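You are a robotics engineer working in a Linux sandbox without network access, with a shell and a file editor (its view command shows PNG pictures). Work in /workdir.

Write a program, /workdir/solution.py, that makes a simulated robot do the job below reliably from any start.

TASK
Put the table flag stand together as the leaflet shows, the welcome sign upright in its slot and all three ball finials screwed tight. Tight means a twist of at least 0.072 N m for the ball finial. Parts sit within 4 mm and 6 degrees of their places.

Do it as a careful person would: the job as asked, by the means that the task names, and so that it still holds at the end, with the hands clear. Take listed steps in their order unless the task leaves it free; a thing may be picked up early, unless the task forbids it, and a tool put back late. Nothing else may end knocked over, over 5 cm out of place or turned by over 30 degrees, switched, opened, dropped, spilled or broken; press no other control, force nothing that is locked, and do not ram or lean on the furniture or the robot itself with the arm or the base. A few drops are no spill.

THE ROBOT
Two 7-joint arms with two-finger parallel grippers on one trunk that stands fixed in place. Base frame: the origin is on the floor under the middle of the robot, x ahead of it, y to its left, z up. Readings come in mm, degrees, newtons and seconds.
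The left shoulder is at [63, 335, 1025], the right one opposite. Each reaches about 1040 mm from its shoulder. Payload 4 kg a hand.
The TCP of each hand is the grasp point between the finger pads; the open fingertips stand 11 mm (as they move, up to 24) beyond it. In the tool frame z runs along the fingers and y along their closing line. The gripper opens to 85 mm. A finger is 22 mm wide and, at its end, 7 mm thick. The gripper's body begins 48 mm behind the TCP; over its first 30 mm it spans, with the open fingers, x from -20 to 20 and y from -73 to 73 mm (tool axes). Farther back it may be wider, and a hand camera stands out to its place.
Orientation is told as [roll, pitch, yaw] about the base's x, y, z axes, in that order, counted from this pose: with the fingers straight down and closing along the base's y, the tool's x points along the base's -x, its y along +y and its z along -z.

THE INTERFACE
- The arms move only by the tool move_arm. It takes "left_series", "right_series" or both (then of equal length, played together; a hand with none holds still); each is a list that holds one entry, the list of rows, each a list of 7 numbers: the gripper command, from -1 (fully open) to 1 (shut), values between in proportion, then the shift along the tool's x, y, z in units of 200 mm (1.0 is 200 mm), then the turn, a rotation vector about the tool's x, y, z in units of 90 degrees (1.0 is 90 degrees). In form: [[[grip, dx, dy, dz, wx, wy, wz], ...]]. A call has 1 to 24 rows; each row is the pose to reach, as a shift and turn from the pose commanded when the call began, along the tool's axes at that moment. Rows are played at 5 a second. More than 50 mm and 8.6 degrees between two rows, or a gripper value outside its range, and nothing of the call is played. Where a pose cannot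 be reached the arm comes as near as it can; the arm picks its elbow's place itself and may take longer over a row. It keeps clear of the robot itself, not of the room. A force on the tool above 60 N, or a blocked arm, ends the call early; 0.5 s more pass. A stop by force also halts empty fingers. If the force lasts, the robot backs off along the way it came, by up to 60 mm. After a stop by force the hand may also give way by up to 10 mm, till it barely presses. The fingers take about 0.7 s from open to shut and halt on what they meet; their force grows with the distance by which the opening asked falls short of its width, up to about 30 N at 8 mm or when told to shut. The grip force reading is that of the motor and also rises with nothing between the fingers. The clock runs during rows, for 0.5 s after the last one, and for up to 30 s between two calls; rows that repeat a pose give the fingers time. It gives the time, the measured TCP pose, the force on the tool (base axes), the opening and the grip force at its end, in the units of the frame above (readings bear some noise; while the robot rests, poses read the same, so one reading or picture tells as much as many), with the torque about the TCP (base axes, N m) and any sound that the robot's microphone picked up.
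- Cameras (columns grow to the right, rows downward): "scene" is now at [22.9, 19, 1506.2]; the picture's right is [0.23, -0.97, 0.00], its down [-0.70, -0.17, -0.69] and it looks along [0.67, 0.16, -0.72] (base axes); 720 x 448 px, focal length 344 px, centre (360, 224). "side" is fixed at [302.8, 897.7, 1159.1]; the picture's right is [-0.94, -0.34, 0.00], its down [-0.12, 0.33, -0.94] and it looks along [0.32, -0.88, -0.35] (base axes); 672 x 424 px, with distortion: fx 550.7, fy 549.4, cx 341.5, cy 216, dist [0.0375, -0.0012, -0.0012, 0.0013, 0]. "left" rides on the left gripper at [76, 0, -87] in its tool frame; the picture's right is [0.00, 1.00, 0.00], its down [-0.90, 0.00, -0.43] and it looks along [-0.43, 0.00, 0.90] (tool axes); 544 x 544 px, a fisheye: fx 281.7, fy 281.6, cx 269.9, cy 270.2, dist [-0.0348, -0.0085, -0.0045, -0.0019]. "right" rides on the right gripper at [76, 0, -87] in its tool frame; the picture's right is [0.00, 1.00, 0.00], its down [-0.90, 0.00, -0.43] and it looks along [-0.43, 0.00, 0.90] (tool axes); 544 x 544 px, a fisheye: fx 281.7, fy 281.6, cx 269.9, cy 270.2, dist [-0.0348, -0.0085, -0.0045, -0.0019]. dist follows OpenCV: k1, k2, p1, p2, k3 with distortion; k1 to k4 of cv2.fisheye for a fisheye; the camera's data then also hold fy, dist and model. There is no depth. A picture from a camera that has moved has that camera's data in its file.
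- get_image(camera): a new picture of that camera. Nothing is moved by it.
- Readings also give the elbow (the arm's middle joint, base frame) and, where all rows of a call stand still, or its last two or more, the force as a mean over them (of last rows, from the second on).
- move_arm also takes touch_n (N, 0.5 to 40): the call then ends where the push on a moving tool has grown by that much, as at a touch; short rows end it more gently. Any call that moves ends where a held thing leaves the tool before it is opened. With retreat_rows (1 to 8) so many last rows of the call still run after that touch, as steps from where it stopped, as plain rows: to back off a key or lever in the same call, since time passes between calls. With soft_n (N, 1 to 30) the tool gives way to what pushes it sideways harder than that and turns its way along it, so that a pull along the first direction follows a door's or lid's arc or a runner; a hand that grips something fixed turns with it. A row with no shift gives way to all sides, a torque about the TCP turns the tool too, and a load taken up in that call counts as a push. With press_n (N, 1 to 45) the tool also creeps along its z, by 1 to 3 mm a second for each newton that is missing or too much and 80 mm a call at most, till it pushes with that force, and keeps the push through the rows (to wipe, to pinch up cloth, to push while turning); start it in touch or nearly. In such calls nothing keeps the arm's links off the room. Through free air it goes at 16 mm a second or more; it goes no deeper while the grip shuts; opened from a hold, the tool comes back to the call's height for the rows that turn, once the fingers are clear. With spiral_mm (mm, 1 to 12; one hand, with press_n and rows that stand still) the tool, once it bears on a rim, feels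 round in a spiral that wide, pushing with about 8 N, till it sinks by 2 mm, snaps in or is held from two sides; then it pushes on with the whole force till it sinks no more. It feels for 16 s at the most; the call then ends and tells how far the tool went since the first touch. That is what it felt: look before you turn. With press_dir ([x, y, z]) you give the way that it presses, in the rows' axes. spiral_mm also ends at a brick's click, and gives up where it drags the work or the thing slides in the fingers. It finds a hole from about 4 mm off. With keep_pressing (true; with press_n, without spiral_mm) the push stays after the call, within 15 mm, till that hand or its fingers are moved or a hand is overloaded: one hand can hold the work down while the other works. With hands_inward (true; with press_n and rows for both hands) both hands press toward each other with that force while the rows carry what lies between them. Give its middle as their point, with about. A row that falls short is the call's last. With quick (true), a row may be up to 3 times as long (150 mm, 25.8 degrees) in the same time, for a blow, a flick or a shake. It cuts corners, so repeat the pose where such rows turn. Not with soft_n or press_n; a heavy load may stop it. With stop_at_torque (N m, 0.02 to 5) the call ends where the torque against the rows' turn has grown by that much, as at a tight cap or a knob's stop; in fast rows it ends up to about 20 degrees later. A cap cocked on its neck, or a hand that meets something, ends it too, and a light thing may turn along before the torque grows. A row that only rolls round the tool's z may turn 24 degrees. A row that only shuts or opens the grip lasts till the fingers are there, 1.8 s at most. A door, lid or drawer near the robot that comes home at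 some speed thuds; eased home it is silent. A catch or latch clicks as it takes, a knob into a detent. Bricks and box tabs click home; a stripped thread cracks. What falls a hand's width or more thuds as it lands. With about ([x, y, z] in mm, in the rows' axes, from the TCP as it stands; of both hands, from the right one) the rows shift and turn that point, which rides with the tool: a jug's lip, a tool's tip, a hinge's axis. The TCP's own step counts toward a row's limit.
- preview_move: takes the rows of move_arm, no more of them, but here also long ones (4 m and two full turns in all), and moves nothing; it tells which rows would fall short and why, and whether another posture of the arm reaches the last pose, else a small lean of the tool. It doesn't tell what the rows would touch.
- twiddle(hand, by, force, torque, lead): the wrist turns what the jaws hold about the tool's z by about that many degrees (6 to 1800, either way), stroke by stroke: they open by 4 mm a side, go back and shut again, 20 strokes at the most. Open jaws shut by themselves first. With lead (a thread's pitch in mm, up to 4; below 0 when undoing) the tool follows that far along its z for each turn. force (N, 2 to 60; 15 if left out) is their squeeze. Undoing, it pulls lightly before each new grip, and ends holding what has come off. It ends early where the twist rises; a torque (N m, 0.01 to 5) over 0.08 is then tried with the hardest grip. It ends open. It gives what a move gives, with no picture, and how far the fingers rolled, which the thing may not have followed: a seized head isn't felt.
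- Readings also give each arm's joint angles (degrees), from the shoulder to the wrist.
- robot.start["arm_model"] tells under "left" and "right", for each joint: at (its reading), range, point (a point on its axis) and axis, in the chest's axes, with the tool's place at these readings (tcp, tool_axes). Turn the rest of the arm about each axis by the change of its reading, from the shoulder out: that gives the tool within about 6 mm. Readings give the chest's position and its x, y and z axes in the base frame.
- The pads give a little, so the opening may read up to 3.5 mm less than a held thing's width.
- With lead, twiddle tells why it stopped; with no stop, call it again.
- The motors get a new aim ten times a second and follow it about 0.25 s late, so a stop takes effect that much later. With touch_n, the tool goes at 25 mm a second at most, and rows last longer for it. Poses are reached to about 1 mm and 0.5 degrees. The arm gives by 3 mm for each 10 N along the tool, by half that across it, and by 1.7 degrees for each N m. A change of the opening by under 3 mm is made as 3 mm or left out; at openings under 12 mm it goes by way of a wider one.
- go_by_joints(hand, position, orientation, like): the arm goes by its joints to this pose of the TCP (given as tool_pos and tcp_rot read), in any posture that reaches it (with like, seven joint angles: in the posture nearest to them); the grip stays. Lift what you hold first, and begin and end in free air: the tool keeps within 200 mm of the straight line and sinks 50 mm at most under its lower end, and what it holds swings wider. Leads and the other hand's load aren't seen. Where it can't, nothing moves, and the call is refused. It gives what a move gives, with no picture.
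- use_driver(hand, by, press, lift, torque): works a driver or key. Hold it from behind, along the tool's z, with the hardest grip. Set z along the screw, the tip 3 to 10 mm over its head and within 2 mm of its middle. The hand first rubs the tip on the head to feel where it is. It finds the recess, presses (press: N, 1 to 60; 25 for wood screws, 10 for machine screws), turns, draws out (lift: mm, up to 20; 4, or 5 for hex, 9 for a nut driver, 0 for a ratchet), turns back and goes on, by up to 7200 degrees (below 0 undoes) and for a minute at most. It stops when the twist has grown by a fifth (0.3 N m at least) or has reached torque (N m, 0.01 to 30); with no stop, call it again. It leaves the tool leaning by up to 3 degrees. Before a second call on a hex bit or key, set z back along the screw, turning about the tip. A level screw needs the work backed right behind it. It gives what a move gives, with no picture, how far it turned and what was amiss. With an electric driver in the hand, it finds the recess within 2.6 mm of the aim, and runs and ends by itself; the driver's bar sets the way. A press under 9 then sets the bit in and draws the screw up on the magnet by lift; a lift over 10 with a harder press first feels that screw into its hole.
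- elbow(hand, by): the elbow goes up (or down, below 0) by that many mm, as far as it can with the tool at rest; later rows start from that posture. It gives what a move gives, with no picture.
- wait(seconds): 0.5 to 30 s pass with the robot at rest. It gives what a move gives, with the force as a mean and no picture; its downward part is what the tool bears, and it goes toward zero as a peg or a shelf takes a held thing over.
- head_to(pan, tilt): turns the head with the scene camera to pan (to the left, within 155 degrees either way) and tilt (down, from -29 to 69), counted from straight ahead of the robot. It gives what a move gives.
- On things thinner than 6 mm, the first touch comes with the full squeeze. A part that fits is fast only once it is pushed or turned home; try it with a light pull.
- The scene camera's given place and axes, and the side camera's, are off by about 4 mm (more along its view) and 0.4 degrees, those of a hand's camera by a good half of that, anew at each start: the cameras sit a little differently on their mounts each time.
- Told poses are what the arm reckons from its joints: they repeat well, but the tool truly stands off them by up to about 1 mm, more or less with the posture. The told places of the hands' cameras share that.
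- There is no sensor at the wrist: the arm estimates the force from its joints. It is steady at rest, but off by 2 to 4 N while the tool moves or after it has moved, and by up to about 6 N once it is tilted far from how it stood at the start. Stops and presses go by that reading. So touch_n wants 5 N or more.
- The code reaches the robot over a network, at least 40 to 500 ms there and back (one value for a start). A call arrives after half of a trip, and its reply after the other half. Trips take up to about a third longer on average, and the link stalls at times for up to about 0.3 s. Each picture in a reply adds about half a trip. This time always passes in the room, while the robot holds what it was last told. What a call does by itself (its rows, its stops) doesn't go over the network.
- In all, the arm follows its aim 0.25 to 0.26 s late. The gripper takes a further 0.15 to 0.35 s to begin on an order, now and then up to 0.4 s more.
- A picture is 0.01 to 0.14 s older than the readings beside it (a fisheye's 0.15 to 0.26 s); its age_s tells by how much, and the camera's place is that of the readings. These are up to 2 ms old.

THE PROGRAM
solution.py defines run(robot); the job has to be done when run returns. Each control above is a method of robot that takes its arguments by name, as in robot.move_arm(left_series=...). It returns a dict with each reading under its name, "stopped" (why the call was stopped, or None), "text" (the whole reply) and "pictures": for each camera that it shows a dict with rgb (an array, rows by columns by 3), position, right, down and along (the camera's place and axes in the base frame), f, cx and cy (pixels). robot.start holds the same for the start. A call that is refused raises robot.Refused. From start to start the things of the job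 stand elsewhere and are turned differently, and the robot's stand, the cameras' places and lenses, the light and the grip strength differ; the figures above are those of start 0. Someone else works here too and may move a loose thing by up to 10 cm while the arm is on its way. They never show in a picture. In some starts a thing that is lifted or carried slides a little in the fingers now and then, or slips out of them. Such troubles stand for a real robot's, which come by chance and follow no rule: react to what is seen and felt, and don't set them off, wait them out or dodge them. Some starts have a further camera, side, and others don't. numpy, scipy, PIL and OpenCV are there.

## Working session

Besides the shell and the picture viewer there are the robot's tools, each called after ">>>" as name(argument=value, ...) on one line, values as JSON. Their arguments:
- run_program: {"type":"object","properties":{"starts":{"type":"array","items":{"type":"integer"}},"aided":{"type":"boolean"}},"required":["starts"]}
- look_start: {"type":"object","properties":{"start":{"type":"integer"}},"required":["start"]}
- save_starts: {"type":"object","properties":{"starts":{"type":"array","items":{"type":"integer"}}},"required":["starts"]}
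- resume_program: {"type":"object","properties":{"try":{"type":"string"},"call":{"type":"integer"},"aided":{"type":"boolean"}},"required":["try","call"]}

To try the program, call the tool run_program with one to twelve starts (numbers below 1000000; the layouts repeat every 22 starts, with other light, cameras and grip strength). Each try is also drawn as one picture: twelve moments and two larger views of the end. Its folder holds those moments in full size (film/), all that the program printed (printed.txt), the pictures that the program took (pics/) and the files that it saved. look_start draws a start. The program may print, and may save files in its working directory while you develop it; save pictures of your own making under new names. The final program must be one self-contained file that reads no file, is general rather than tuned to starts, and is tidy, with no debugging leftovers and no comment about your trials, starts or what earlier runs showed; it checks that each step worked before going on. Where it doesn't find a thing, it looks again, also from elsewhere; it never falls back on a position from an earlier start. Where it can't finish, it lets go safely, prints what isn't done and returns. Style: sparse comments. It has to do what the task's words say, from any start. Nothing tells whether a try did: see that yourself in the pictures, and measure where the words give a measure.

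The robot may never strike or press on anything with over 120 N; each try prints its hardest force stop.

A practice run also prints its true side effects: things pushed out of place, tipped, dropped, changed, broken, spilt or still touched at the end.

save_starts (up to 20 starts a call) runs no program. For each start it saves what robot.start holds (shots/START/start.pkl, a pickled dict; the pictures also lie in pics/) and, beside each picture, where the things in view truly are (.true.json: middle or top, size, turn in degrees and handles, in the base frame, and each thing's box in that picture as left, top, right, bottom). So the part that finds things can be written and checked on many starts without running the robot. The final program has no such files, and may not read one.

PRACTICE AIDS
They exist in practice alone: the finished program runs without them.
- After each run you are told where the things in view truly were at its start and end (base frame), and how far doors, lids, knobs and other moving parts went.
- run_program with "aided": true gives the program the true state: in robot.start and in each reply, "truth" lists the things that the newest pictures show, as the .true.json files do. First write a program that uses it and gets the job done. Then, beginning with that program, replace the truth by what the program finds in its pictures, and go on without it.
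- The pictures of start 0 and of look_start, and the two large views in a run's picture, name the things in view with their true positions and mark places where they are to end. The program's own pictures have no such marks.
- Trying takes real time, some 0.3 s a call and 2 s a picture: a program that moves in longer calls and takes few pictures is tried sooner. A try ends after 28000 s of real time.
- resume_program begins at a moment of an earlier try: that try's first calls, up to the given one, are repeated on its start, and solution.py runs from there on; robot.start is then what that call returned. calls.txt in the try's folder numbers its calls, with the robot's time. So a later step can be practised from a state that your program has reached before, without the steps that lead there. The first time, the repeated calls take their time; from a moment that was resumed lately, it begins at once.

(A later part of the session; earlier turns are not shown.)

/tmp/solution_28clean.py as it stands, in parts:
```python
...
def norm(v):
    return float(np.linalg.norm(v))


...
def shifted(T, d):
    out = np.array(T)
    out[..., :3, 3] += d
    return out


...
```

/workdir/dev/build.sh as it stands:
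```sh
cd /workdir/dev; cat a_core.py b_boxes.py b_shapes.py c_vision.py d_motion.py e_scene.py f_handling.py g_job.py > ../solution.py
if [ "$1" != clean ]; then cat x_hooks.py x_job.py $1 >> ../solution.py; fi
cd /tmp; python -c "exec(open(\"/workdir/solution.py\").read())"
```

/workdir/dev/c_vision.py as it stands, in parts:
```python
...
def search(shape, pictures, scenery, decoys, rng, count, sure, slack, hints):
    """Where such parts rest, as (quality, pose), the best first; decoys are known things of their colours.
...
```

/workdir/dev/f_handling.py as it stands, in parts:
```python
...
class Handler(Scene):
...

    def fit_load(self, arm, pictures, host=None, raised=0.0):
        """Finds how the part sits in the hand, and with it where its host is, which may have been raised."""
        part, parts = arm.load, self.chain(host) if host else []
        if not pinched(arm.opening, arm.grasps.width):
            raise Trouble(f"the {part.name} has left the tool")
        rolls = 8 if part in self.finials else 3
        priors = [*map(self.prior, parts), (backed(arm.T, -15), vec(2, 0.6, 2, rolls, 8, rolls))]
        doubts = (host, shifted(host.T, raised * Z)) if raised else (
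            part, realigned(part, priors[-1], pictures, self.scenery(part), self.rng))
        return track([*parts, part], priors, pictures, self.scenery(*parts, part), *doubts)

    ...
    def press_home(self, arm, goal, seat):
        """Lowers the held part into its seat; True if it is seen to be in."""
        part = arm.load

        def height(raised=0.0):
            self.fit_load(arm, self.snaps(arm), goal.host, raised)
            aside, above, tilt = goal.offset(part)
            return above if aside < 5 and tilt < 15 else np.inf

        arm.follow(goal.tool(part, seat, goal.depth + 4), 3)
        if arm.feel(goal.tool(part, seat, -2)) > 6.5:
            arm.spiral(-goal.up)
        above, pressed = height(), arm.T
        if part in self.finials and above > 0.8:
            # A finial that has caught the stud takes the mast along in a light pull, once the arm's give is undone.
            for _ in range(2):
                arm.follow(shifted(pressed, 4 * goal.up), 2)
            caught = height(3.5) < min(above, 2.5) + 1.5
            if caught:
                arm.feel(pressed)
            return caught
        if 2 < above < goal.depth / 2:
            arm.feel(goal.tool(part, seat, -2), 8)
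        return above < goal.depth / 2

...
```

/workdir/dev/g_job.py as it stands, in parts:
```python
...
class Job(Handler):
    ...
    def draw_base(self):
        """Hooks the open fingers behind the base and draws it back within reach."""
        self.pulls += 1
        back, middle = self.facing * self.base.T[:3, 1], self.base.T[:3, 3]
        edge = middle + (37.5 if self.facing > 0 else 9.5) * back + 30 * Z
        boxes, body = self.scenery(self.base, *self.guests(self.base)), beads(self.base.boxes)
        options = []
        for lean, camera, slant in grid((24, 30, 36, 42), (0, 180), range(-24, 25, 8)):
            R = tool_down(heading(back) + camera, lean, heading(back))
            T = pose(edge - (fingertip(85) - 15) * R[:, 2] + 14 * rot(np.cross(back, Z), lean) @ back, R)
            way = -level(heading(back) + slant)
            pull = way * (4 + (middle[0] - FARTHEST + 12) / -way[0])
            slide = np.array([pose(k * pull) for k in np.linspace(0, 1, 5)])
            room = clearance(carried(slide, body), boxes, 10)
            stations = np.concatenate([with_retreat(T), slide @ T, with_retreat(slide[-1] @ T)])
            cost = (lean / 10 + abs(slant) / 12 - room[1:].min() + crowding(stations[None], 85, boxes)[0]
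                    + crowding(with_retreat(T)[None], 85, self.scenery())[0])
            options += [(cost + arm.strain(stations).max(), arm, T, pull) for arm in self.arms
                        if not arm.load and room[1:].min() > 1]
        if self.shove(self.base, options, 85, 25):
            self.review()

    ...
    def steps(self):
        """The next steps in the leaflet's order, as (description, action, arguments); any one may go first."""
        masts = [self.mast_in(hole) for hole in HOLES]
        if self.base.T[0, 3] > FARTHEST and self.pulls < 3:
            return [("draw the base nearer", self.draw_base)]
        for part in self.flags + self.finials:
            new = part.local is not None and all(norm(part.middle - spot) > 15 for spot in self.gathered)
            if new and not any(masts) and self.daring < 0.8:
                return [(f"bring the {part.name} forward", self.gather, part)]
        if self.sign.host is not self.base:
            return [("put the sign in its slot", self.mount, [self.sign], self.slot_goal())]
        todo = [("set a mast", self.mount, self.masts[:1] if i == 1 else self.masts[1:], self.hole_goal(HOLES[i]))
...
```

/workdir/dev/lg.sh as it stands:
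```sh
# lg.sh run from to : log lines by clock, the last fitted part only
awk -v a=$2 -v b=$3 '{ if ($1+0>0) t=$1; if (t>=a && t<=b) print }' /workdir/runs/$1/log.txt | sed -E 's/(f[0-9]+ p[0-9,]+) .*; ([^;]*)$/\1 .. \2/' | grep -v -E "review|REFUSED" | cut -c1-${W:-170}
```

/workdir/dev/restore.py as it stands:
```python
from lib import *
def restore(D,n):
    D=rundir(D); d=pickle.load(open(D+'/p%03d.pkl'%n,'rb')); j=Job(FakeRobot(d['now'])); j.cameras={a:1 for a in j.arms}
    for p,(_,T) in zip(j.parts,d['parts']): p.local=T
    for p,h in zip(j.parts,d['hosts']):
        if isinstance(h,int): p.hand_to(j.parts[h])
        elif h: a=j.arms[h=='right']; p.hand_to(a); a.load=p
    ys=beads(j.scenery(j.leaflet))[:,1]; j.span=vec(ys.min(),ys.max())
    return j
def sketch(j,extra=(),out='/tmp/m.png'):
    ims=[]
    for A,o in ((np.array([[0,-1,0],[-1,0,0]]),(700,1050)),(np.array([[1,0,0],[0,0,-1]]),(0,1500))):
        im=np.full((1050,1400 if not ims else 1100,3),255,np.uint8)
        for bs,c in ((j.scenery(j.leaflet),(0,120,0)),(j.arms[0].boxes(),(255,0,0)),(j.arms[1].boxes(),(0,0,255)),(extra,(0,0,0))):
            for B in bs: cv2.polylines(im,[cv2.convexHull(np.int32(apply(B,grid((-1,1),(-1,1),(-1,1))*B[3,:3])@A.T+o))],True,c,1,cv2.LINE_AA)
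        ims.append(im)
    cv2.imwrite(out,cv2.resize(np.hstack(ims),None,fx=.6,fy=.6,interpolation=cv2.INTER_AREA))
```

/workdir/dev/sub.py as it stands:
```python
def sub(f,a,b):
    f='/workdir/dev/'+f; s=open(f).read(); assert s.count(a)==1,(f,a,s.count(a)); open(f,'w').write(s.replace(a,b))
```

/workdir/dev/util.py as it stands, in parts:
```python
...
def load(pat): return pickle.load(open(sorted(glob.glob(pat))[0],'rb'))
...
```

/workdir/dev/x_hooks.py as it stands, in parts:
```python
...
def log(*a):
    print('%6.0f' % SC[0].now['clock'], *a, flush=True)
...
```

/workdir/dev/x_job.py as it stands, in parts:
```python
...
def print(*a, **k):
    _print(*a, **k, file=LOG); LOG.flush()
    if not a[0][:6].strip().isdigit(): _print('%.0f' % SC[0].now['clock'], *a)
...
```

```bash
cd /workdir/runs; cat > /tmp/d.py <<'E'
import glob,re,numpy as np
for f in sorted(glob.glob('/workdir/runs/03[5-9]_*/log.txt')+glob.glob('/workdir/runs/040_*/log.txt')):
    L=open(f).read().split('\n')
    for i,l in enumerate(L):
        if ' fit_load ' not in l: continue
        last=l.split(';')[-1]; m=re.search(r'(\S+ ?\S*) +((?:\d+/\d+ )+)d\[(.*?)\] err \[(.*?)\](.*)',last)
        if not m: continue
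        d,e=(np.array(m.group(k).split(),float) for k in (3,4))
        if np.linalg.norm(d)>3.3:
            kind='height' if 'offset' in L[i+1] else 'lift' if ';' not in l else 'hover'
            print(f.split('/')[-2],l.split()[0],l.split()[2],kind,m.group(1)[-12:],m.group(2),'d %.1f err %.1f -> %.1f'%(np.linalg.norm(d),np.linalg.norm(e-d),np.linalg.norm(e)),m.group(5))
E
python /tmp/d.py | sort -k4,5 -s | cut -c1-150
```

```text
040_start110 964 f51 height ball f 27/46 2/23  d 7.2 err 3.4 -> 8.4  tilt 3/2
035_start83 536 f14 height short  37/78 14/19  d 3.4 err 2.1 -> 5.4  tilt 4/0
038_start92 523 f13 height short  51/87 22/36  d 4.2 err 5.7 -> 1.9  tilt 5/5
040_start108 418 f11 height short  63/79 5/21  d 7.8 err 1.6 -> 9.2  tilt 9/0
040_start115 491 f12 height short  50/63 11/20  d 3.9 err 1.8 -> 5.6  tilt 3/1
040_start115 624 f17 height short  63/77 13/20  d 8.5 err 2.5 -> 10.6  tilt 2/1
038_start86 1056 f42 height tall m 35/62 17/62  d 6.5 err 14.4 -> 20.9  tilt 5/11
038_start92 809 f29 height tall m 32/73 2/5  d 4.7 err 33.4 -> 37.6  tilt 22/38
039_start102 538 f23 height tall m 52/67 14/19  d 6.5 err 3.2 -> 9.7  tilt 7/0
039_start94 605 f24 height tall m 49/68 16/24  d 6.4 err 0.6 -> 6.6  tilt 6/1
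039_start96 554 f21 height tall m 59/72 16/24  d 5.5 err 2.2 -> 7.6  tilt 6/0
039_start99 581 f23 height tall m 36/51 13/23  d 6.9 err 1.7 -> 8.2  tilt 6/0
040_start122 641 f21 height tall m 47/50 0/1  d 8.8 err 1.3 -> 9.8  tilt 4/1
035_start82 2159 f121 hover ball f 22/41 0/0  d 7.6 err 4.7 -> 3.2  tilt 45/104
038_start91 1976 f100 hover ball f 32/45 12/21  d 3.5 err 4.0 -> 0.9  tilt 13/11
040_start106 1565 f81 hover ball f 25/44 1/24  d 12.2 err 4.1 -> 8.5  tilt 24/22
040_start112 1818 f112 hover ball f 10/38 6/14  d 4.1 err 2.2 -> 2.4  tilt 8/4
035_start77 755 f33 hover pink f 44/58 112/154 89/123  d 3.7 err 5.1 -> 1.9  yaw -37/-38 tilt 2/2
035_start82 987 f36 hover pink f 32/47 111/151 76/100  d 5.4 err 5.7 -> 1.5  yaw -46/-46 tilt 3/3
035_start85 803 f34 hover pink f 30/55 94/124 111/133  d 7.0 err 8.2 -> 1.6  yaw 40/39 tilt 2/2
038_start92 1435 f58 hover pink f 31/58 98/162 85/101  d 8.1 err 8.5 -> 0.9  yaw -47/-47 tilt 3/3
040_start110 772 f36 hover pink f 17/91 107/162 103/156  d 17.6 err 17.1 -> 1.0  yaw -48/-48 tilt 2/2
035_start76 1007 f47 hover red fl 41/59 112/141 80/96  d 3.4 err 2.1 -> 1.6  yaw 55/55 tilt 1/1
035_start82 1094 f42 hover red fl 41/56 121/163 78/92  d 6.2 err 7.0 -> 1.9  yaw -44/-45 tilt 2/2
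039_start99 890 f38 hover red fl 37/61 110/160 59/77  d 5.3 err 6.1 -> 1.0  yaw -38/-38 tilt 2/2
035_start78 327 f10 hover short  61/99 39/62  d 4.3 err 7.0 -> 2.8  tilt 1/2
035_start79 545 f20 hover short  39/93 86/116  d 3.5 err 4.1 -> 0.9  tilt 1/2
035_start80 476 f17 hover short  62/106 54/74  d 4.0 err 5.7 -> 1.8  tilt 2/2
035_start82 623 f18 hover short  56/113 61/90  d 8.2 err 10.7 -> 2.6  tilt 2/2
035_start83 630 f18 hover short  54/105 47/64 29/40  d 6.2 err 6.6 -> 2.2  tilt 7/8
035_start85 490 f17 hover short  81/105 84/111 43/58  d 7.4 err 6.4 -> 1.2  tilt 2/2
038_start88 632 f20 hover short  73/116 68/95 23/38  d 4.8 err 4.1 -> 1.4  tilt 4/4
038_start93 996 f24 hover short  79/116 71/94  d 3.6 err 4.7 -> 1.6  tilt 2/1
039_start101 322 f9 hover short  63/82 43/81 45/72  d 3.7 err 2.1 -> 1.8  tilt 1/1
039_start95 372 f14 hover short  43/85 57/76 32/61  d 3.3 err 1.9 -> 1.9  tilt 1/0
039_start98 593 f13 hover short  73/104 88/134 25/56  d 3.3 err 3.1 -> 1.3  tilt 1/1
039_start98 708 f18 hover short  59/108 34/51 35/47  d 4.0 err 3.7 -> 1.8  tilt 1/1
040_start109 1013 f20 hover short  74/117 78/107  d 5.2 err 4.5 -> 1.5  tilt 0/0
040_start110 267 f9 hover short  62/118 58/78  d 7.2 err 8.5 -> 2.6  tilt 1/1
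040_start110 416 f16 hover short  67/129 15/39 24/52  d 8.5 err 13.2 -> 6.4  tilt 2/0
040_start110 445 f17 hover short  101/140 27/44 78/107  d 6.3 err 6.7 -> 1.8  tilt 2/2
040_start112 389 f11 hover short  72/112 56/90 55/89  d 4.0 err 2.9 -> 1.4  tilt 1/1
040_start115 756 f22 hover short  67/95 82/125 32/48  d 9.7 err 11.8 -> 2.8  tilt 6/6
035_start75 583 f21 hover tall m 70/98 86/120  d 5.5 err 8.6 -> 3.2  tilt 2/2
035_start80 568 f23 hover tall m 78/106 77/96  d 7.4 err 9.5 -> 2.4  tilt 9/9
038_start86 775 f29 hover tall m 40/103 7/58  d 6.9 err 20.1 -> 22.7  tilt 16/24
038_start86 837 f34 hover tall m 40/99 32/102  d 30.3 err 34.9 -> 26.7  tilt 54/52
038_start86 1037 f40 hover tall m 56/90 14/63  d 4.5 err 6.0 -> 10.0  tilt 5/1
038_start86 1041 f41 hover tall m 59/97 25/73  d 4.0 err 9.7 -> 13.6  tilt 2/7
038_start86 1312 f48 hover tall m 60/85 82/140  d 4.4 err 3.8 -> 0.8  tilt 1/2
038_start87 882 f28 hover tall m 41/88 28/75  d 14.4 err 41.5 -> 42.2  tilt 25/24
038_start87 908 f29 hover tall m 43/101 25/90  d 12.8 err 40.3 -> 33.2  tilt 13/11
038_start88 741 f27 hover tall m 53/85 76/97  d 13.3 err 14.2 -> 1.0  tilt 2/2
038_start89 775 f30 hover tall m 23/80 26/149 24/149  d 27.8 err 41.6 -> 44.0  tilt 46/45
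038_start92 737 f27 hover tall m 40/88 9/35  d 12.2 err 41.5 -> 36.9  tilt 7/10
038_start92 891 f34 hover tall m 30/77 13/93  d 13.2 err 39.0 -> 43.1  tilt 4/10
038_start92 934 f37 hover tall m 30/87 39/113  d 9.9 err 37.9 -> 29.0  tilt 2/4
038_start93 1097 f30 hover tall m 66/100 69/95 31/38  d 3.7 err 5.0 -> 1.7  tilt 1/1
040_start110 567 f24 hover tall m 60/100 72/108  d 4.0 err 1.7 -> 2.7  tilt 1/0
040_start111 418 f19 hover tall m 58/92 97/128  d 3.9 err 4.2 -> 0.7  tilt 0/0
040_start112 575 f23 hover tall m 47/93 102/140 34/48  d 3.8 err 3.2 -> 2.0  tilt 0/0
035_start75 262 f5 hover welcom 59/86 87/120 81/120  d 3.4 err 3.9 -> 0.8  yaw 90/90 tilt 3/3
035_start80 287 f5 hover welcom 44/62 81/118 97/118  d 3.9 err 3.3 -> 1.0  yaw 90/-90 tilt 1/0
035_start83 432 f7 hover welcom 12/55 102/132 96/132  d 12.3 err 13.0 -> 3.0  yaw -84/-85 tilt 2/1
035_start85 299 f6 hover welcom 34/46 91/104 83/104  d 5.0 err 6.3 -> 1.4  yaw 100/99 tilt 10/9
038_start86 255 f5 hover welcom 41/91 69/103 91/119  d 7.2 err 7.1 -> 1.4  yaw -96/-96 tilt 1/0
039_start102 262 f5 hover welcom 50/99 89/117 80/109  d 12.7 err 13.8 -> 1.5  yaw -91/89 tilt 3/1
039_start104 309 f5 hover welcom 36/54 78/121 87/119  d 4.1 err 3.8 -> 0.9  yaw 91/-90 tilt 2/1
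039_start94 261 f5 hover welcom 32/65 85/104 84/104  d 3.5 err 2.8 -> 0.8  yaw -91/89 tilt 1/1
039_start98 495 f8 hover welcom 48/67 77/101 79/101  d 4.0 err 4.0 -> 0.4  yaw -90/-91 tilt 1/1
040_start114 292 f7 hover welcom 52/85 72/116 78/116  d 3.6 err 2.7 -> 1.4  yaw 86/86 tilt 2/1
040_start115 348 f5 hover welcom 27/64 96/134 94/125  d 7.6 err 8.2 -> 1.0  yaw 90/-89 tilt 1/1
035_start75 697 f28 hover white  3/23 17/42 112/211  d 4.5 err 5.3 -> 2.9  yaw -104/-105 tilt 2/2
035_start83 859 f29 hover white  40/92 8/49 68/132  d 8.4 err 8.5 -> 0.9  yaw -10/-10 tilt 1/1
040_start110 669 f30 hover white  80/165 10/23 64/168  d 3.8 err 4.2 -> 0.5  yaw -93/-94 tilt 1/0
035_start79 217 f2 lift ball f 20/35  d 3.9 err 3.2 -> 2.6  tilt 85/87
035_start82 2119 f118 lift ball f 13/31  d 4.9 err 6.6 -> 6.1  tilt 110/1
035_start83 364 f4 lift ball f 28/47  d 5.5 err 1.2 -> 4.8  tilt 88/88
038_start86 162 f2 lift ball f 22/41  d 8.1 err 2.9 -> 5.7  tilt 81/88
038_start91 1956 f99 lift ball f 34/43  d 4.3 err 0.8 -> 3.9  tilt 77/88
039_start105 1262 f73 lift ball f 34/50  d 6.0 err 1.7 -> 4.5  tilt 83/88
039_start94 171 f2 lift ball f 29/42  d 3.6 err 1.1 -> 3.8  tilt 82/88
039_start94 2104 f118 lift ball f 24/40  d 6.5 err 0.8 -> 6.2  tilt 77/88
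039_start95 920 f43 lift ball f 31/41  d 5.0 err 1.7 -> 3.8  tilt 87/88
039_start98 160 f2 lift ball f 34/51  d 5.5 err 1.2 -> 4.9  tilt 85/88
039_start99 183 f2 lift ball f 24/47  d 5.4 err 1.8 -> 3.6  tilt 77/88
040_start122 1509 f71 lift ball f 30/42  d 4.6 err 1.9 -> 3.4  tilt 84/88
038_start90 1304 f32 lift p133 short 84/114  d 12.1 err 3.4 -> 12.4  tilt 7/1
040_start116 200 f4 lift p22 welcom 59/72  d 3.6 err 1.8 -> 2.8  yaw -90/-90 tilt 3/2
039_start101 205 f2 lift p24 welcom 37/79  d 5.2 err 3.3 -> 4.8  yaw 102/-78 tilt 9/1
039_start102 229 f4 lift p24 welcom 66/87  d 3.8 err 13.5 -> 13.3  yaw 87/-92 tilt 6/3
040_start106 236 f4 lift p26 welcom 66/94  d 4.7 err 1.3 -> 3.7  yaw 110/-70 tilt 3/0
035_start85 275 f5 lift p29 welcom 34/53  d 8.9 err 1.9 -> 8.8  yaw -63/-64 tilt 10/0
038_start91 236 f7 lift p29 short 53/87  d 8.9 err 0.5 -> 8.8  tilt 2/0
039_start96 280 f7 lift p31 short 59/110  d 4.3 err 0.9 -> 4.8  tilt 3/0
040_start110 246 f8 lift p31 short 80/119  d 10.0 err 8.2 -> 5.8  tilt 5/1
035_start74 332 f9 lift p33 short 75/110  d 3.7 err 1.0 -> 4.3  tilt 3/0
035_start78 309 f9 lift p33 short 66/124  d 6.5 err 1.3 -> 6.6  tilt 2/0
039_start103 357 f9 lift p33 short 70/112  d 7.9 err 2.9 -> 10.6  tilt 4/0
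040_start116 310 f9 lift p33 short 58/95  d 5.3 err 2.0 -> 5.7  tilt 2/0
039_start101 287 f8 lift p37 short 68/82  d 6.6 err 2.0 -> 5.2  tilt 4/0
035_start80 353 f10 lift p39 short 64/103  d 3.3 err 3.9 -> 1.4  tilt 0/0
039_start104 380 f10 lift p39 short 63/95  d 7.4 err 0.4 -> 7.1  tilt 2/1
039_start99 328 f10 lift p39 short 65/112  d 6.9 err 1.5 -> 5.5  tilt 3/0
040_start112 351 f10 lift p39 short 72/107  d 5.9 err 2.1 -> 4.0  tilt 2/0
039_start95 339 f13 lift p41 short 50/81  d 6.1 err 2.2 -> 6.0  tilt 3/0
035_start79 381 f10 lift p43 short 59/98  d 14.1 err 1.5 -> 13.0  tilt 13/0
039_start103 441 f14 lift p43 short 65/109  d 3.5 err 1.6 -> 4.8  tilt 5/0
040_start108 497 f14 lift p46 short 63/104  d 4.8 err 0.8 -> 4.8  tilt 1/0
039_start102 414 f15 lift p47 short 57/110  d 7.2 err 1.6 -> 7.6  tilt 4/1
039_start94 443 f16 lift p47 short 69/108  d 5.1 err 1.0 -> 5.1  tilt 4/0
040_start107 402 f15 lift p48 short 63/89  d 9.5 err 2.0 -> 10.6  tilt 5/0
038_start92 494 f10 lift p50 short 67/115  d 9.6 err 1.1 -> 10.0  tilt 4/0
039_start104 474 f15 lift p50 short 81/117  d 5.4 err 0.8 -> 6.1  tilt 2/0
039_start99 429 f15 lift p50 short 48/93  d 8.0 err 1.6 -> 7.2  tilt 2/0
035_start80 459 f16 lift p52 short 63/105  d 4.3 err 1.8 -> 5.8  tilt 2/0
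035_start85 456 f16 lift p53 short 62/108  d 12.7 err 14.4 -> 6.6  tilt 2/1
039_start98 562 f12 lift p56 short 62/107  d 6.3 err 2.6 -> 7.2  tilt 1/1
035_start79 531 f19 lift p61 short 54/94  d 5.5 err 2.1 -> 3.9  tilt 2/1
038_start86 523 f13 lift p61 short 62/99  d 7.0 err 6.5 -> 1.4  tilt 0/0
038_start87 704 f18 lift p62 short 66/91  d 3.7 err 3.1 -> 2.6  tilt 1/0
035_start83 595 f17 lift p63 short 48/107  d 6.3 err 0.9 -> 6.6  tilt 8/0
038_start88 592 f19 lift p64 short 60/117  d 3.9 err 4.9 -> 4.2  tilt 5/0
035_start82 601 f16 lift p67 short 74/110  d 10.8 err 1.1 -> 11.8  tilt 4/0
040_start109 988 f19 lift p93 short 65/103  d 6.2 err 4.3 -> 2.0  tilt 1/0
035_start84 683 f32 lift pink f 94/144  d 5.2 err 5.2 -> 0.9  yaw 45/45 tilt 0/0
039_start95 664 f30 lift pink f 71/122  d 3.9 err 2.7 -> 1.3  yaw -103/-103 tilt 0/0
040_start115 237 f2 lift red fl 28/33  d 4.8 err 1.3 -> 5.5  yaw 92/92 tilt 5/1
035_start75 560 f20 lift tall m 72/94  d 6.0 err 3.1 -> 8.7  tilt 2/0
035_start80 545 f22 lift tall m 65/103  d 9.9 err 8.4 -> 8.9  tilt 9/1
038_start88 706 f25 lift tall m 56/103  d 14.7 err 0.4 -> 14.6  tilt 5/0
039_start103 539 f19 lift tall m 59/96  d 3.9 err 1.5 -> 5.1  tilt 1/0
039_start94 561 f21 lift tall m 59/88  d 10.1 err 2.8 -> 8.4  tilt 3/0
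039_start97 552 f19 lift tall m 50/76  d 7.5 err 1.9 -> 8.3  tilt 2/2
040_start106 507 f19 lift tall m 55/83  d 4.1 err 1.5 -> 3.7  tilt 1/0
040_start109 1088 f25 lift tall m 54/85  d 6.7 err 2.7 -> 9.2  tilt 2/0
040_start110 551 f23 lift tall m 47/98  d 5.7 err 2.2 -> 3.9  tilt 1/0
040_start111 402 f18 lift tall m 66/93  d 4.5 err 4.0 -> 5.2  tilt 1/1
040_start116 485 f19 lift tall m 61/82  d 9.1 err 1.6 -> 10.2  tilt 4/1
040_start122 603 f19 lift tall m 53/72  d 7.5 err 0.7 -> 8.1  tilt 3/0
```

```bash
cd /workdir/dev; export OMP_NUM_THREADS=1; cat > /tmp/e.py <<'E'
from sub import sub
sub('f_handling.py','''    def fit_load(self, arm, pictures, host=None, raised=0.0):
        """Finds how the part sits in the hand, and with it where its host is, which may have been raised."""''','''    def fit_load(self, arm, pictures, host=None, raised=None):
        """Finds the part in the hand, and its host; the part may have slid, or else the host have been raised."""''')
sub('f_handling.py','''        doubts = (host, shifted(host.T, raised * Z)) if raised else (
''','''        doubts = (host, shifted(host.T, raised * Z)) if raised is not None else (
''')
sub('f_handling.py','''        if part in self.finials and above > 0.8:
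''','''        if part in self.finials:
''')
sub('f_handling.py','''            caught = height(3.5) < min(above, 2.5) + 1.5
''','''            caught = height(3.5) < np.clip(above, 0.3, 2.5) + 1.5
''')
sub('g_job.py','self.pulls < 3','self.pulls < 5')
E
PYTHONPATH=. python /tmp/e.py; sh build.sh; cat ../runs/042_start113/printed.txt | cut -c1-250 | head -60; grep -n "" ../runs/040_start113/calls.txt | sed -n 95,125p | cut -c1-150; cat mkres.py | head -30
```

```text
clock: 256.2
left_tool_pos: [559.8, 316.9, 1019.6]
left_tcp_rot: [0.2, 10.0, -179.9]
left_wrist_force: [2.0, 0.1, -0.8]
left_torque: [-0.03, 0.17, 0.15]
left_opening: 4.1
left_finger_force: 27.8
left_joint angles: [-40.4, 42.0, -79.3, 85.7, -132.5, -78.2, 140.3]
left_elbow: [263.9, 518.0, 1342.0]
right_tool_pos: [835.0, 69.9, 776.4]
right_tcp_rot: [0.5, 42.0, 172.9]
right_wrist_force: [-0.8, 0.0, -0.4]
right_torque: [-0.22, -0.03, 0.13]
right_opening: 85.2
right_finger_force: 0.0
right_joint angles: [28.0, 85.1, -52.3, 27.4, 94.4, 59.8, -72.5]
right_elbow: [433.0, -140.1, 1066.1]
right joints allow a turn about the tool's z of: [100.0, -240.0]
chest position: [-0.1, 0.1, 1024.7]
chest axes: [[1.0, 0.0, 0.0], [0.0, 1.0, 0.0], [0.0, 0.0, 1.0]]
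head pan, tilt: [10.3, 46.4]
clock: 258.9
left_tool_pos: [559.8, 316.8, 1019.6]
left_tcp_rot: [0.2, 10.0, -179.9]
left_wrist_force: [2.1, 0.2, -0.8]
left_torque: [-0.04, 0.18, 0.14]
left_opening: 4.1
left_finger_force: 28.1
left_joint angles: [-40.4, 42.0, -79.3, 85.7, -132.5, -78.2, 140.3]
left_elbow: [263.9, 517.9, 1341.0]
right_tool_pos: [800.9, 72.9, 785.3]
right_tcp_rot: [0.0, 42.8, 172.3]
right_wrist_force: [4.6, -1.5, 5.9]
right_torque: [0.14, 0.15, 0.09]
right_opening: 85.2
right_finger_force: 0.1
right_joint angles: [25.9, 80.1, -49.4, 41.6, 96.7, 60.8, -84.2]
right_elbow: [436.0, -155.8, 1102.0]
right joints allow a turn about the tool's z of: [90.0, -260.0]
chest position: [-0.2, 0.1, 1024.7]
chest axes: [[1.0, 0.0, 0.0001], [0.0, 1.0, 0.0], [-0.0001, 0.0, 1.0]]
head pan, tilt: [10.3, 46.4]
clock: 261.5
left_tool_pos: [559.8, 316.8, 1019.6]
left_tcp_rot: [0.2, 10.0, -179.9]
left_wrist_force: [2.0, 0.2, -0.8]
left_mean force: [2.03, 0.13, -0.76]
left_torque: [-0.04, 0.17, 0.15]
left_opening: 4.1
left_finger_force: 27.9
left_joint angles: [-40.4, 42.0, -79.3, 85.7, -132.5, -78.2, 140.3]
left_elbow: [263.9, 517.9, 1341.0]
right_tool_pos: [800.8, 72.9, 785.3]
right_tcp_rot: [0.0, 42.8, 172.3]
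right_wrist_force: [4.4, -1.5, 5.6]
right_mean force: [4.46, -1.62, 5.75]
right_torque: [0.13, 0.13, 0.08]
right_opening: 85.2
right_finger_force: 0.1
right_joint angles: [25.9, 80.1, -49.4, 41.6, 96.6, 60.8, -84.1]
95:95 206.4 s go_by_joints
96:96 207.9 s go_by_joints
97:97 210.1 s go_by_joints
98:98 211.2 s wait
99:99 211.4 s get_image
100:100 213.1 s go_by_joints
101:101 215.4 s go_by_joints
102:102 217.8 s go_by_joints
103:103 219.3 s go_by_joints
104:104 220.4 s wait
105:105 220.6 s get_image
106:106 222.9 s go_by_joints
107:107 225.6 s go_by_joints
108:108 229.2 s go_by_joints
109:109 230.2 s go_by_joints
110:110 231.3 s wait
111:111 231.5 s get_image
112:112 233.6 s go_by_joints
113:113 234.9 s go_by_joints
114:114 236.9 s go_by_joints
115:115 238.9 s go_by_joints
116:116 240.0 s wait
117:117 240.2 s get_image
118:118 243.4 s move_arm
119:119 245.6 s go_by_joints
120:120 249.4 s go_by_joints
121:121 251.5 s go_by_joints
122:122 253.2 s go_by_joints
123:123 256.2 s move_arm
124:124 258.9 s move_arm
125:125 261.9 s move_arm
# python mkres.py RUN N LIMIT [extra python run with j] : hooked build that starts from the state known at picture N
from restore import *
import subprocess
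D=rundir(sys.argv[1]); n=int(sys.argv[2]); d=pickle.load(open(D+'/p%03d.pkl'%n,'rb')); c=cams(D)
L=lambda a: None if a is None else np.asarray(a).tolist()
open('/tmp/x_res.py','w').write(f'''
ARM={START['arm_model']!r}
PARTS={[L(T) for _,T in d['parts']]!r}
HOSTS={d['hosts']!r}
CAMS={ {k:(L(v[0]),L(v[1])) for k,v in c.items()}!r}
LIMIT={sys.argv[3]}
_jinit=Job.__init__
def jinit(j,robot):
    robot.start.setdefault('arm_model',ARM)
    _jinit(j,robot)
    for p,T in zip(j.parts,PARTS): p.local=None if T is None else np.array(T)
    for p,h in zip(j.parts,HOSTS):
        if isinstance(h,int): p.hand_to(j.parts[h])
    j.cameras={{a:tuple(map(np.array,CAMS[a.side])) for a in j.arms}}
    ys=beads(j.scenery(j.leaflet))[:,1]; j.span=vec(ys.min(),ys.max()); j.gathered=[p.middle for p in j.pieces if p.local is not None]
    {sys.argv[4] if len(sys.argv)>4 else 'pass'}
Job.__init__=jinit
''')
subprocess.run(['sh','/workdir/dev/build.sh','/tmp/x_res.py'])
```

```bash
cd /workdir/dev; export OMP_NUM_THREADS=1; W=200 sh lg.sh 040_start113 150 260; python mkres.py 040_start113 26 420; ls ../runs/040_start113/p0[23]*.pkl | head -0; python - <<'E'
import pickle
for n in range(18,32):
    d=pickle.load(open('/workdir/runs/040_start113/p%03d.pkl'%n,'rb')); print(n,d['now']['clock'],d['side'])
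E
```

```text
   157  close_in left open 4.1 off [-0.6 -0.3 -0.4] F [1.2, 0.7, 1.3] | f1 p17 welcom 31/49 d[ 1.9  0.2 -0. ] err [0.9 0.5 1. ] yaw -98/-98 tilt 1/0
   160  fit_load f2 p18 welcom 41/48 d[-0.3  0.2 -0.2] err [1.3 0.6 0.6] yaw -99/-98 tilt 2/1
   163  carry True lean 15
   181  fit_load f3 p19,20,21 .. welcom 25/51 91/120 96/119 d[ 0.2 -0.3 -2.5] err [ 1.4  0.2 -1.6] yaw -96/-96 tilt 2/0
   182  carry False lean 15
   185  fit_load f4 p22,23 .. welcom 48/67 91/119 d[ 0.2 -0.1  0.7] err [ 2.1  0.3 -0.9] yaw -96/-95 tilt 1/2
Could not put the sign in its slot: the base isn't where it was
   240 examine base True p27 [784.8  76.3 754.9] err [-0.2  0.3 -0.1] yaw -97/-97 tilt 0/0
   240 STEP ['draw the base nearer'] cpu 22
   240 draw_base [784.8  76.3 754.9]
   240 shove base 14 options
Could not draw the base nearer: the right arm fell short
Could not draw the base nearer: the right arm fell short
18 160.0 left
19 163.7 left
20 178.3 right
21 180.9 right
22 183.6 left
23 185.1 right
24 211.2 right
25 220.4 right
26 231.3 right
27 240.0 right
28 268.3 right
29 272.5 right
30 277.9 right
31 280.9 right
```

```bash
cd /workdir/dev; export OMP_NUM_THREADS=1; python mkres.py 040_start113 27 440 "a=j.arms[0]; j.sign.hand_to(a); a.load=j.sign; a.grasps=j.sign.shape.grasps[0]; a.way_out=a.grasps.opening; a.grip=1.0"; grep -n "grasps\|Grasps" b_shapes.py | head -20
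```

```text
40:        self.grasps = []
43:class Grasps:
61:        shape.grasps.append(self)
65:            shape.grasps.append(askew)
92:    Grasps(shape, 4, 12, [(vec(x, 0, z), Y, rot(Y, lean) @ -Z, 7, abs(x) / 25 + abs(lean) / 40 + z / 4)
94:    Grasps(shape, 36, 46, [(vec(x, 0, 18), Z, rot(Z, lean) @ Y * side, 3, abs(lean) / 20)
108:    Grasps(shape, 12, 26, around_axis([58], (35, 45, 60, 75, 90, 105), 45)
119:    Grasps(shape, 18, 28, around_axis([BALL], (45, 60, 75, 90, 105, 120, 135), 60), -Z, slews=(15, 30))
120:    Grasps(shape, 30, 38, [(15 * Z + aside * level(roll + 90), Z, level(roll), 6, 6 + abs(aside) / 2)
138:    Grasps(shape, 1.6, 16, [(vec(x, 0, 17 * s), Y, rot(Y, lean) @ Z * -s, 9, x / 30 + abs(lean) / 40)
143:    Grasps(shape, 55, 63, [(vec(x, 0, 0), Z, rot(Z, lean) @ Y * s, 8, x / 10 + abs(lean) / 12)
146:    Grasps(shape, 14, 20, [(vec(0, 0, z), rot(Z, s * tilt) @ X, rot(Z, s * tilt) @ rot(X, lean) @ Y * -s,
```

>>> resume_program(try="040_start113", call=117, aided=true)

```text
start 113: the program ran to its end; ended at 528 s after 164 calls; force stops 0; side effects: none; picture: runs/043_start113/film.png
truly, at the start (base frame, mm): flag stand base middle [737.0, 83.0, 755.0], turned -96.0 degrees; short mast middle [620.0, 363.0, 816.0], turned -10.0 degrees; pink flag middle [530.0, 190.0, 767.0], turned 142.0 degrees; tall mast middle [758.0, 338.0, 833.0], turned -10.0 degrees; red flag middle [638.0, -129.0, 781.0], turned -95.0 degrees; short mast middle [689.0, 350.0, 816.0], turned -10.0 degrees; white flag middle [595.0, -35.0, 767.0], turned -20.0 degrees; welcome sign middle [612.0, 131.0, 766.0], turned -98.0 degrees; ball finial middle [627.0, 251.0, 749.0], turned 50.0 degrees; ball finial middle [723.0, 241.0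, 749.0], turned -98.0 degrees; ball finial middle [553.0, 47.0, 749.0], turned -53.0 degrees; flag holder middle [641.0, -127.0, 761.0], turned -90.0 degrees; sign holder middle [612.0, 131.0, 748.0], turned -98.0 degrees; mast holder middle [689.0, 350.0, 754.0], turned -100.0 degrees
truly, at the end (base frame, mm): flag stand base middle [759.0, 78.0, 755.0], turned -99.0 degrees; short mast middle [620.0, 363.0, 816.0], turned -10.0 degrees; pink flag middle [530.0, 190.0, 767.0], turned 142.0 degrees; tall mast middle [758.0, 338.0, 833.0], turned -10.0 degrees; red flag middle [638.0, -129.0, 781.0], turned -95.0 degrees; short mast middle [689.0, 350.0, 816.0], turned -10.0 degrees; white flag middle [595.0, -35.0, 767.0], turned -20.0 degrees; welcome sign middle [734.0, 82.0, 766.0], turned -99.0 degrees; ball finial middle [627.0, 251.0, 749.0], turned 50.0 degrees; ball finial middle [723.0, 241.0, 749.0], turned -98.0 degrees; ball finial middle [553.0, 47.0, 749.0], turned -53.0 degrees; sign holder middle [611.0, 131.0, 748.0], turned -98.0 degrees; flag holder middle [641.0, -127.0, 761.0], turned -90.0 degrees; leaflet middle [947.0, 26.0, 873.0], turned -96.0 degrees; mast holder middle [689.0, 350.0, 754.0], turned -100.0 degrees
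416 Could not put the sign in its slot: the welcome sign can't be placed as it is held
528 stopped early
528 cpu 13 pictures 28
```

```bash
cd /workdir/dev; W=220 sh lg.sh 043_start113 0 9999
```

```text
   250 examine base True p2 [785.   76.4 755. ] err [ 0.   0.4 -0. ] yaw -98/-97 tilt 0/0
   250 STEP ['draw the base nearer'] cpu 1
   250 draw_base [785.   76.4 755. ]
   250 shove base 14 options
   277  shove (True, array([754.2,  78.9, 755. ]))
   300 examine base True p6 [774.3  77.  754.4] err [ 0.3 -0.  -0.6] yaw -98/-98 tilt 0/0
   300  draw_base [774.3  77.  754.4]
   300 STEP ['draw the base nearer'] cpu 3
   300 draw_base [774.3  77.  754.4]
   300 shove base 14 options
   327  shove (True, array([756.9,  77.3, 754.4]))
   339 examine base True p8 [758.8  78.4 754.4] err [-0.2  0.4 -0.6] yaw -99/-99 tilt 0/0
   339  draw_base [758.8  78.4 754.4]
   339 STEP ['put the sign in its slot'] cpu 5
   358  carry True lean 10
   379 examine welcome sign True p10 [546.2 269.4 754.1] err [-1.8  2.4 -3.9] yaw -59/-59 tilt 1/0
   379 pick welcome sign left w4 slew 0 lean 16 [544.1 274.  783.5]
   395  close_in left open 4.1 off [-0.3 -0.7 -0.7] F [0.6, -0.9, 2.1] | f1 p11 welcom 45/86 d[ 0.3 -0.3 -0.2] err [-1.5  2.1 -4.1] yaw -60/-59 tilt 1/0
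   398  fit_load f2 p12 welcom 40/47 d[-0.1 -1.1 -0.1] err [-1.2  1.2 -4.2] yaw -60/-60 tilt 2/1
   402  carry True lean 15
   416  fit_load f3 p13,14,15 .. welcom 45/49 89/121 86/120 d[-0.9 -1.7  2.8] err [ 0.1  0.5 -0.5] yaw -100/-99 tilt 1/0
Could not put the sign in its slot: the welcome sign can't be placed as it is held
   438 examine base True p17 [758.4  78.5 755.6] err [-0.6  0.5  0.6] yaw -99/-99 tilt 0/0
   438 STEP ['put the sign in its slot'] cpu 9
   449  carry True lean 10
   466 examine welcome sign True p19 [552.  264.8 758.4] err [-1.   1.8  0.4] yaw -60/-60 tilt 1/0
   466 pick welcome sign left w4 slew 0 lean 31 [547.2 273.1 785.8]
   484  close_in left open 4.1 off [0.  0.5 0.3] F [-1.2, -1.1, -0.2] | f4 p20 welcom 68/81 d[ 1.2 -3.4  0. ] err [ 0.3 -1.6  0.4] yaw -61/-60 tilt 1/0
   488  fit_load f5 p21 welcom 51/58 d[ 0.2  0.2 -0. ] err [ 0.5 -2.2 -0. ] yaw -61/-60 tilt 0/0
   496  carry True lean 30
   511  fit_load f6 p22,23,24 .. welcom 43/57 59/102 91/121 d[0.4 1.  0.1] err [-0.7 -1.2  0.6] yaw -100/-99 tilt 1/1
   515   ! move_arm stopped in row 4 (left hand): touch 
   518   ! move_arm stopped in row 4 (left hand): touch 
   520  fit_load f7 p25,26 .. welcom 13/16 50/61 d[-0.3 -0.3 -0.5] err [-1.  -0.7 -0. ] yaw -99/-99 tilt 1/0
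   520  offset [ 0.3 -0.3  1. ]
   528  offset [ 0.3 -0.4  0.2]
   528  confirm f8 p27,28 .. welcom 30/41 65/79 d[ 0.2 -0.2 -0.1] err [ 0.2 -0.6 -0.1] yaw -99/-99 tilt 0/0
   528 STEP ['set a mast', 'set a mast', 'set a mast'] cpu 13
stopped early
cpu 13 pictures 28
```

```bash
cd /workdir/dev; export OMP_NUM_THREADS=1; sed -i 's/pull = way \* (4 + (middle\[0\]/pull = way * (12 + (middle[0]/' g_job.py; grep -n "pull = " g_job.py; sh build.sh; cat moved.py
```

```text
67:            pull = way * (12 + (middle[0] - FARTHEST + 12) / -way[0])
from lib import *
for D in sorted(glob.glob('/workdir/runs/'+sys.argv[1]+'*')):
    last={}
    for f in sorted(glob.glob(D+'/p[0-9]*.pkl')):
        d=pickle.load(open(f,'rb')); held=[n for (n,_),h in zip(d['parts'],d['hosts']) if isinstance(h,str)]
        for t in d['truth']:
            if t['name'].endswith(('holder','base','leaflet','flag','sign')):
                c=vec(*t['centre']); n=t['name']
                if n in last and norm(c-last[n][0])>5 and n not in held and not last[n][3] and not (c[2]>840 and last[n][0][2]>840): print(D[-7:],f[-8:-4],'%.0f'%d['now']['clock'],n,last[n][:3],'->',c,t['yaw'])
                last[n]=(c,t['yaw'],f[-8:-4],n in held)
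```

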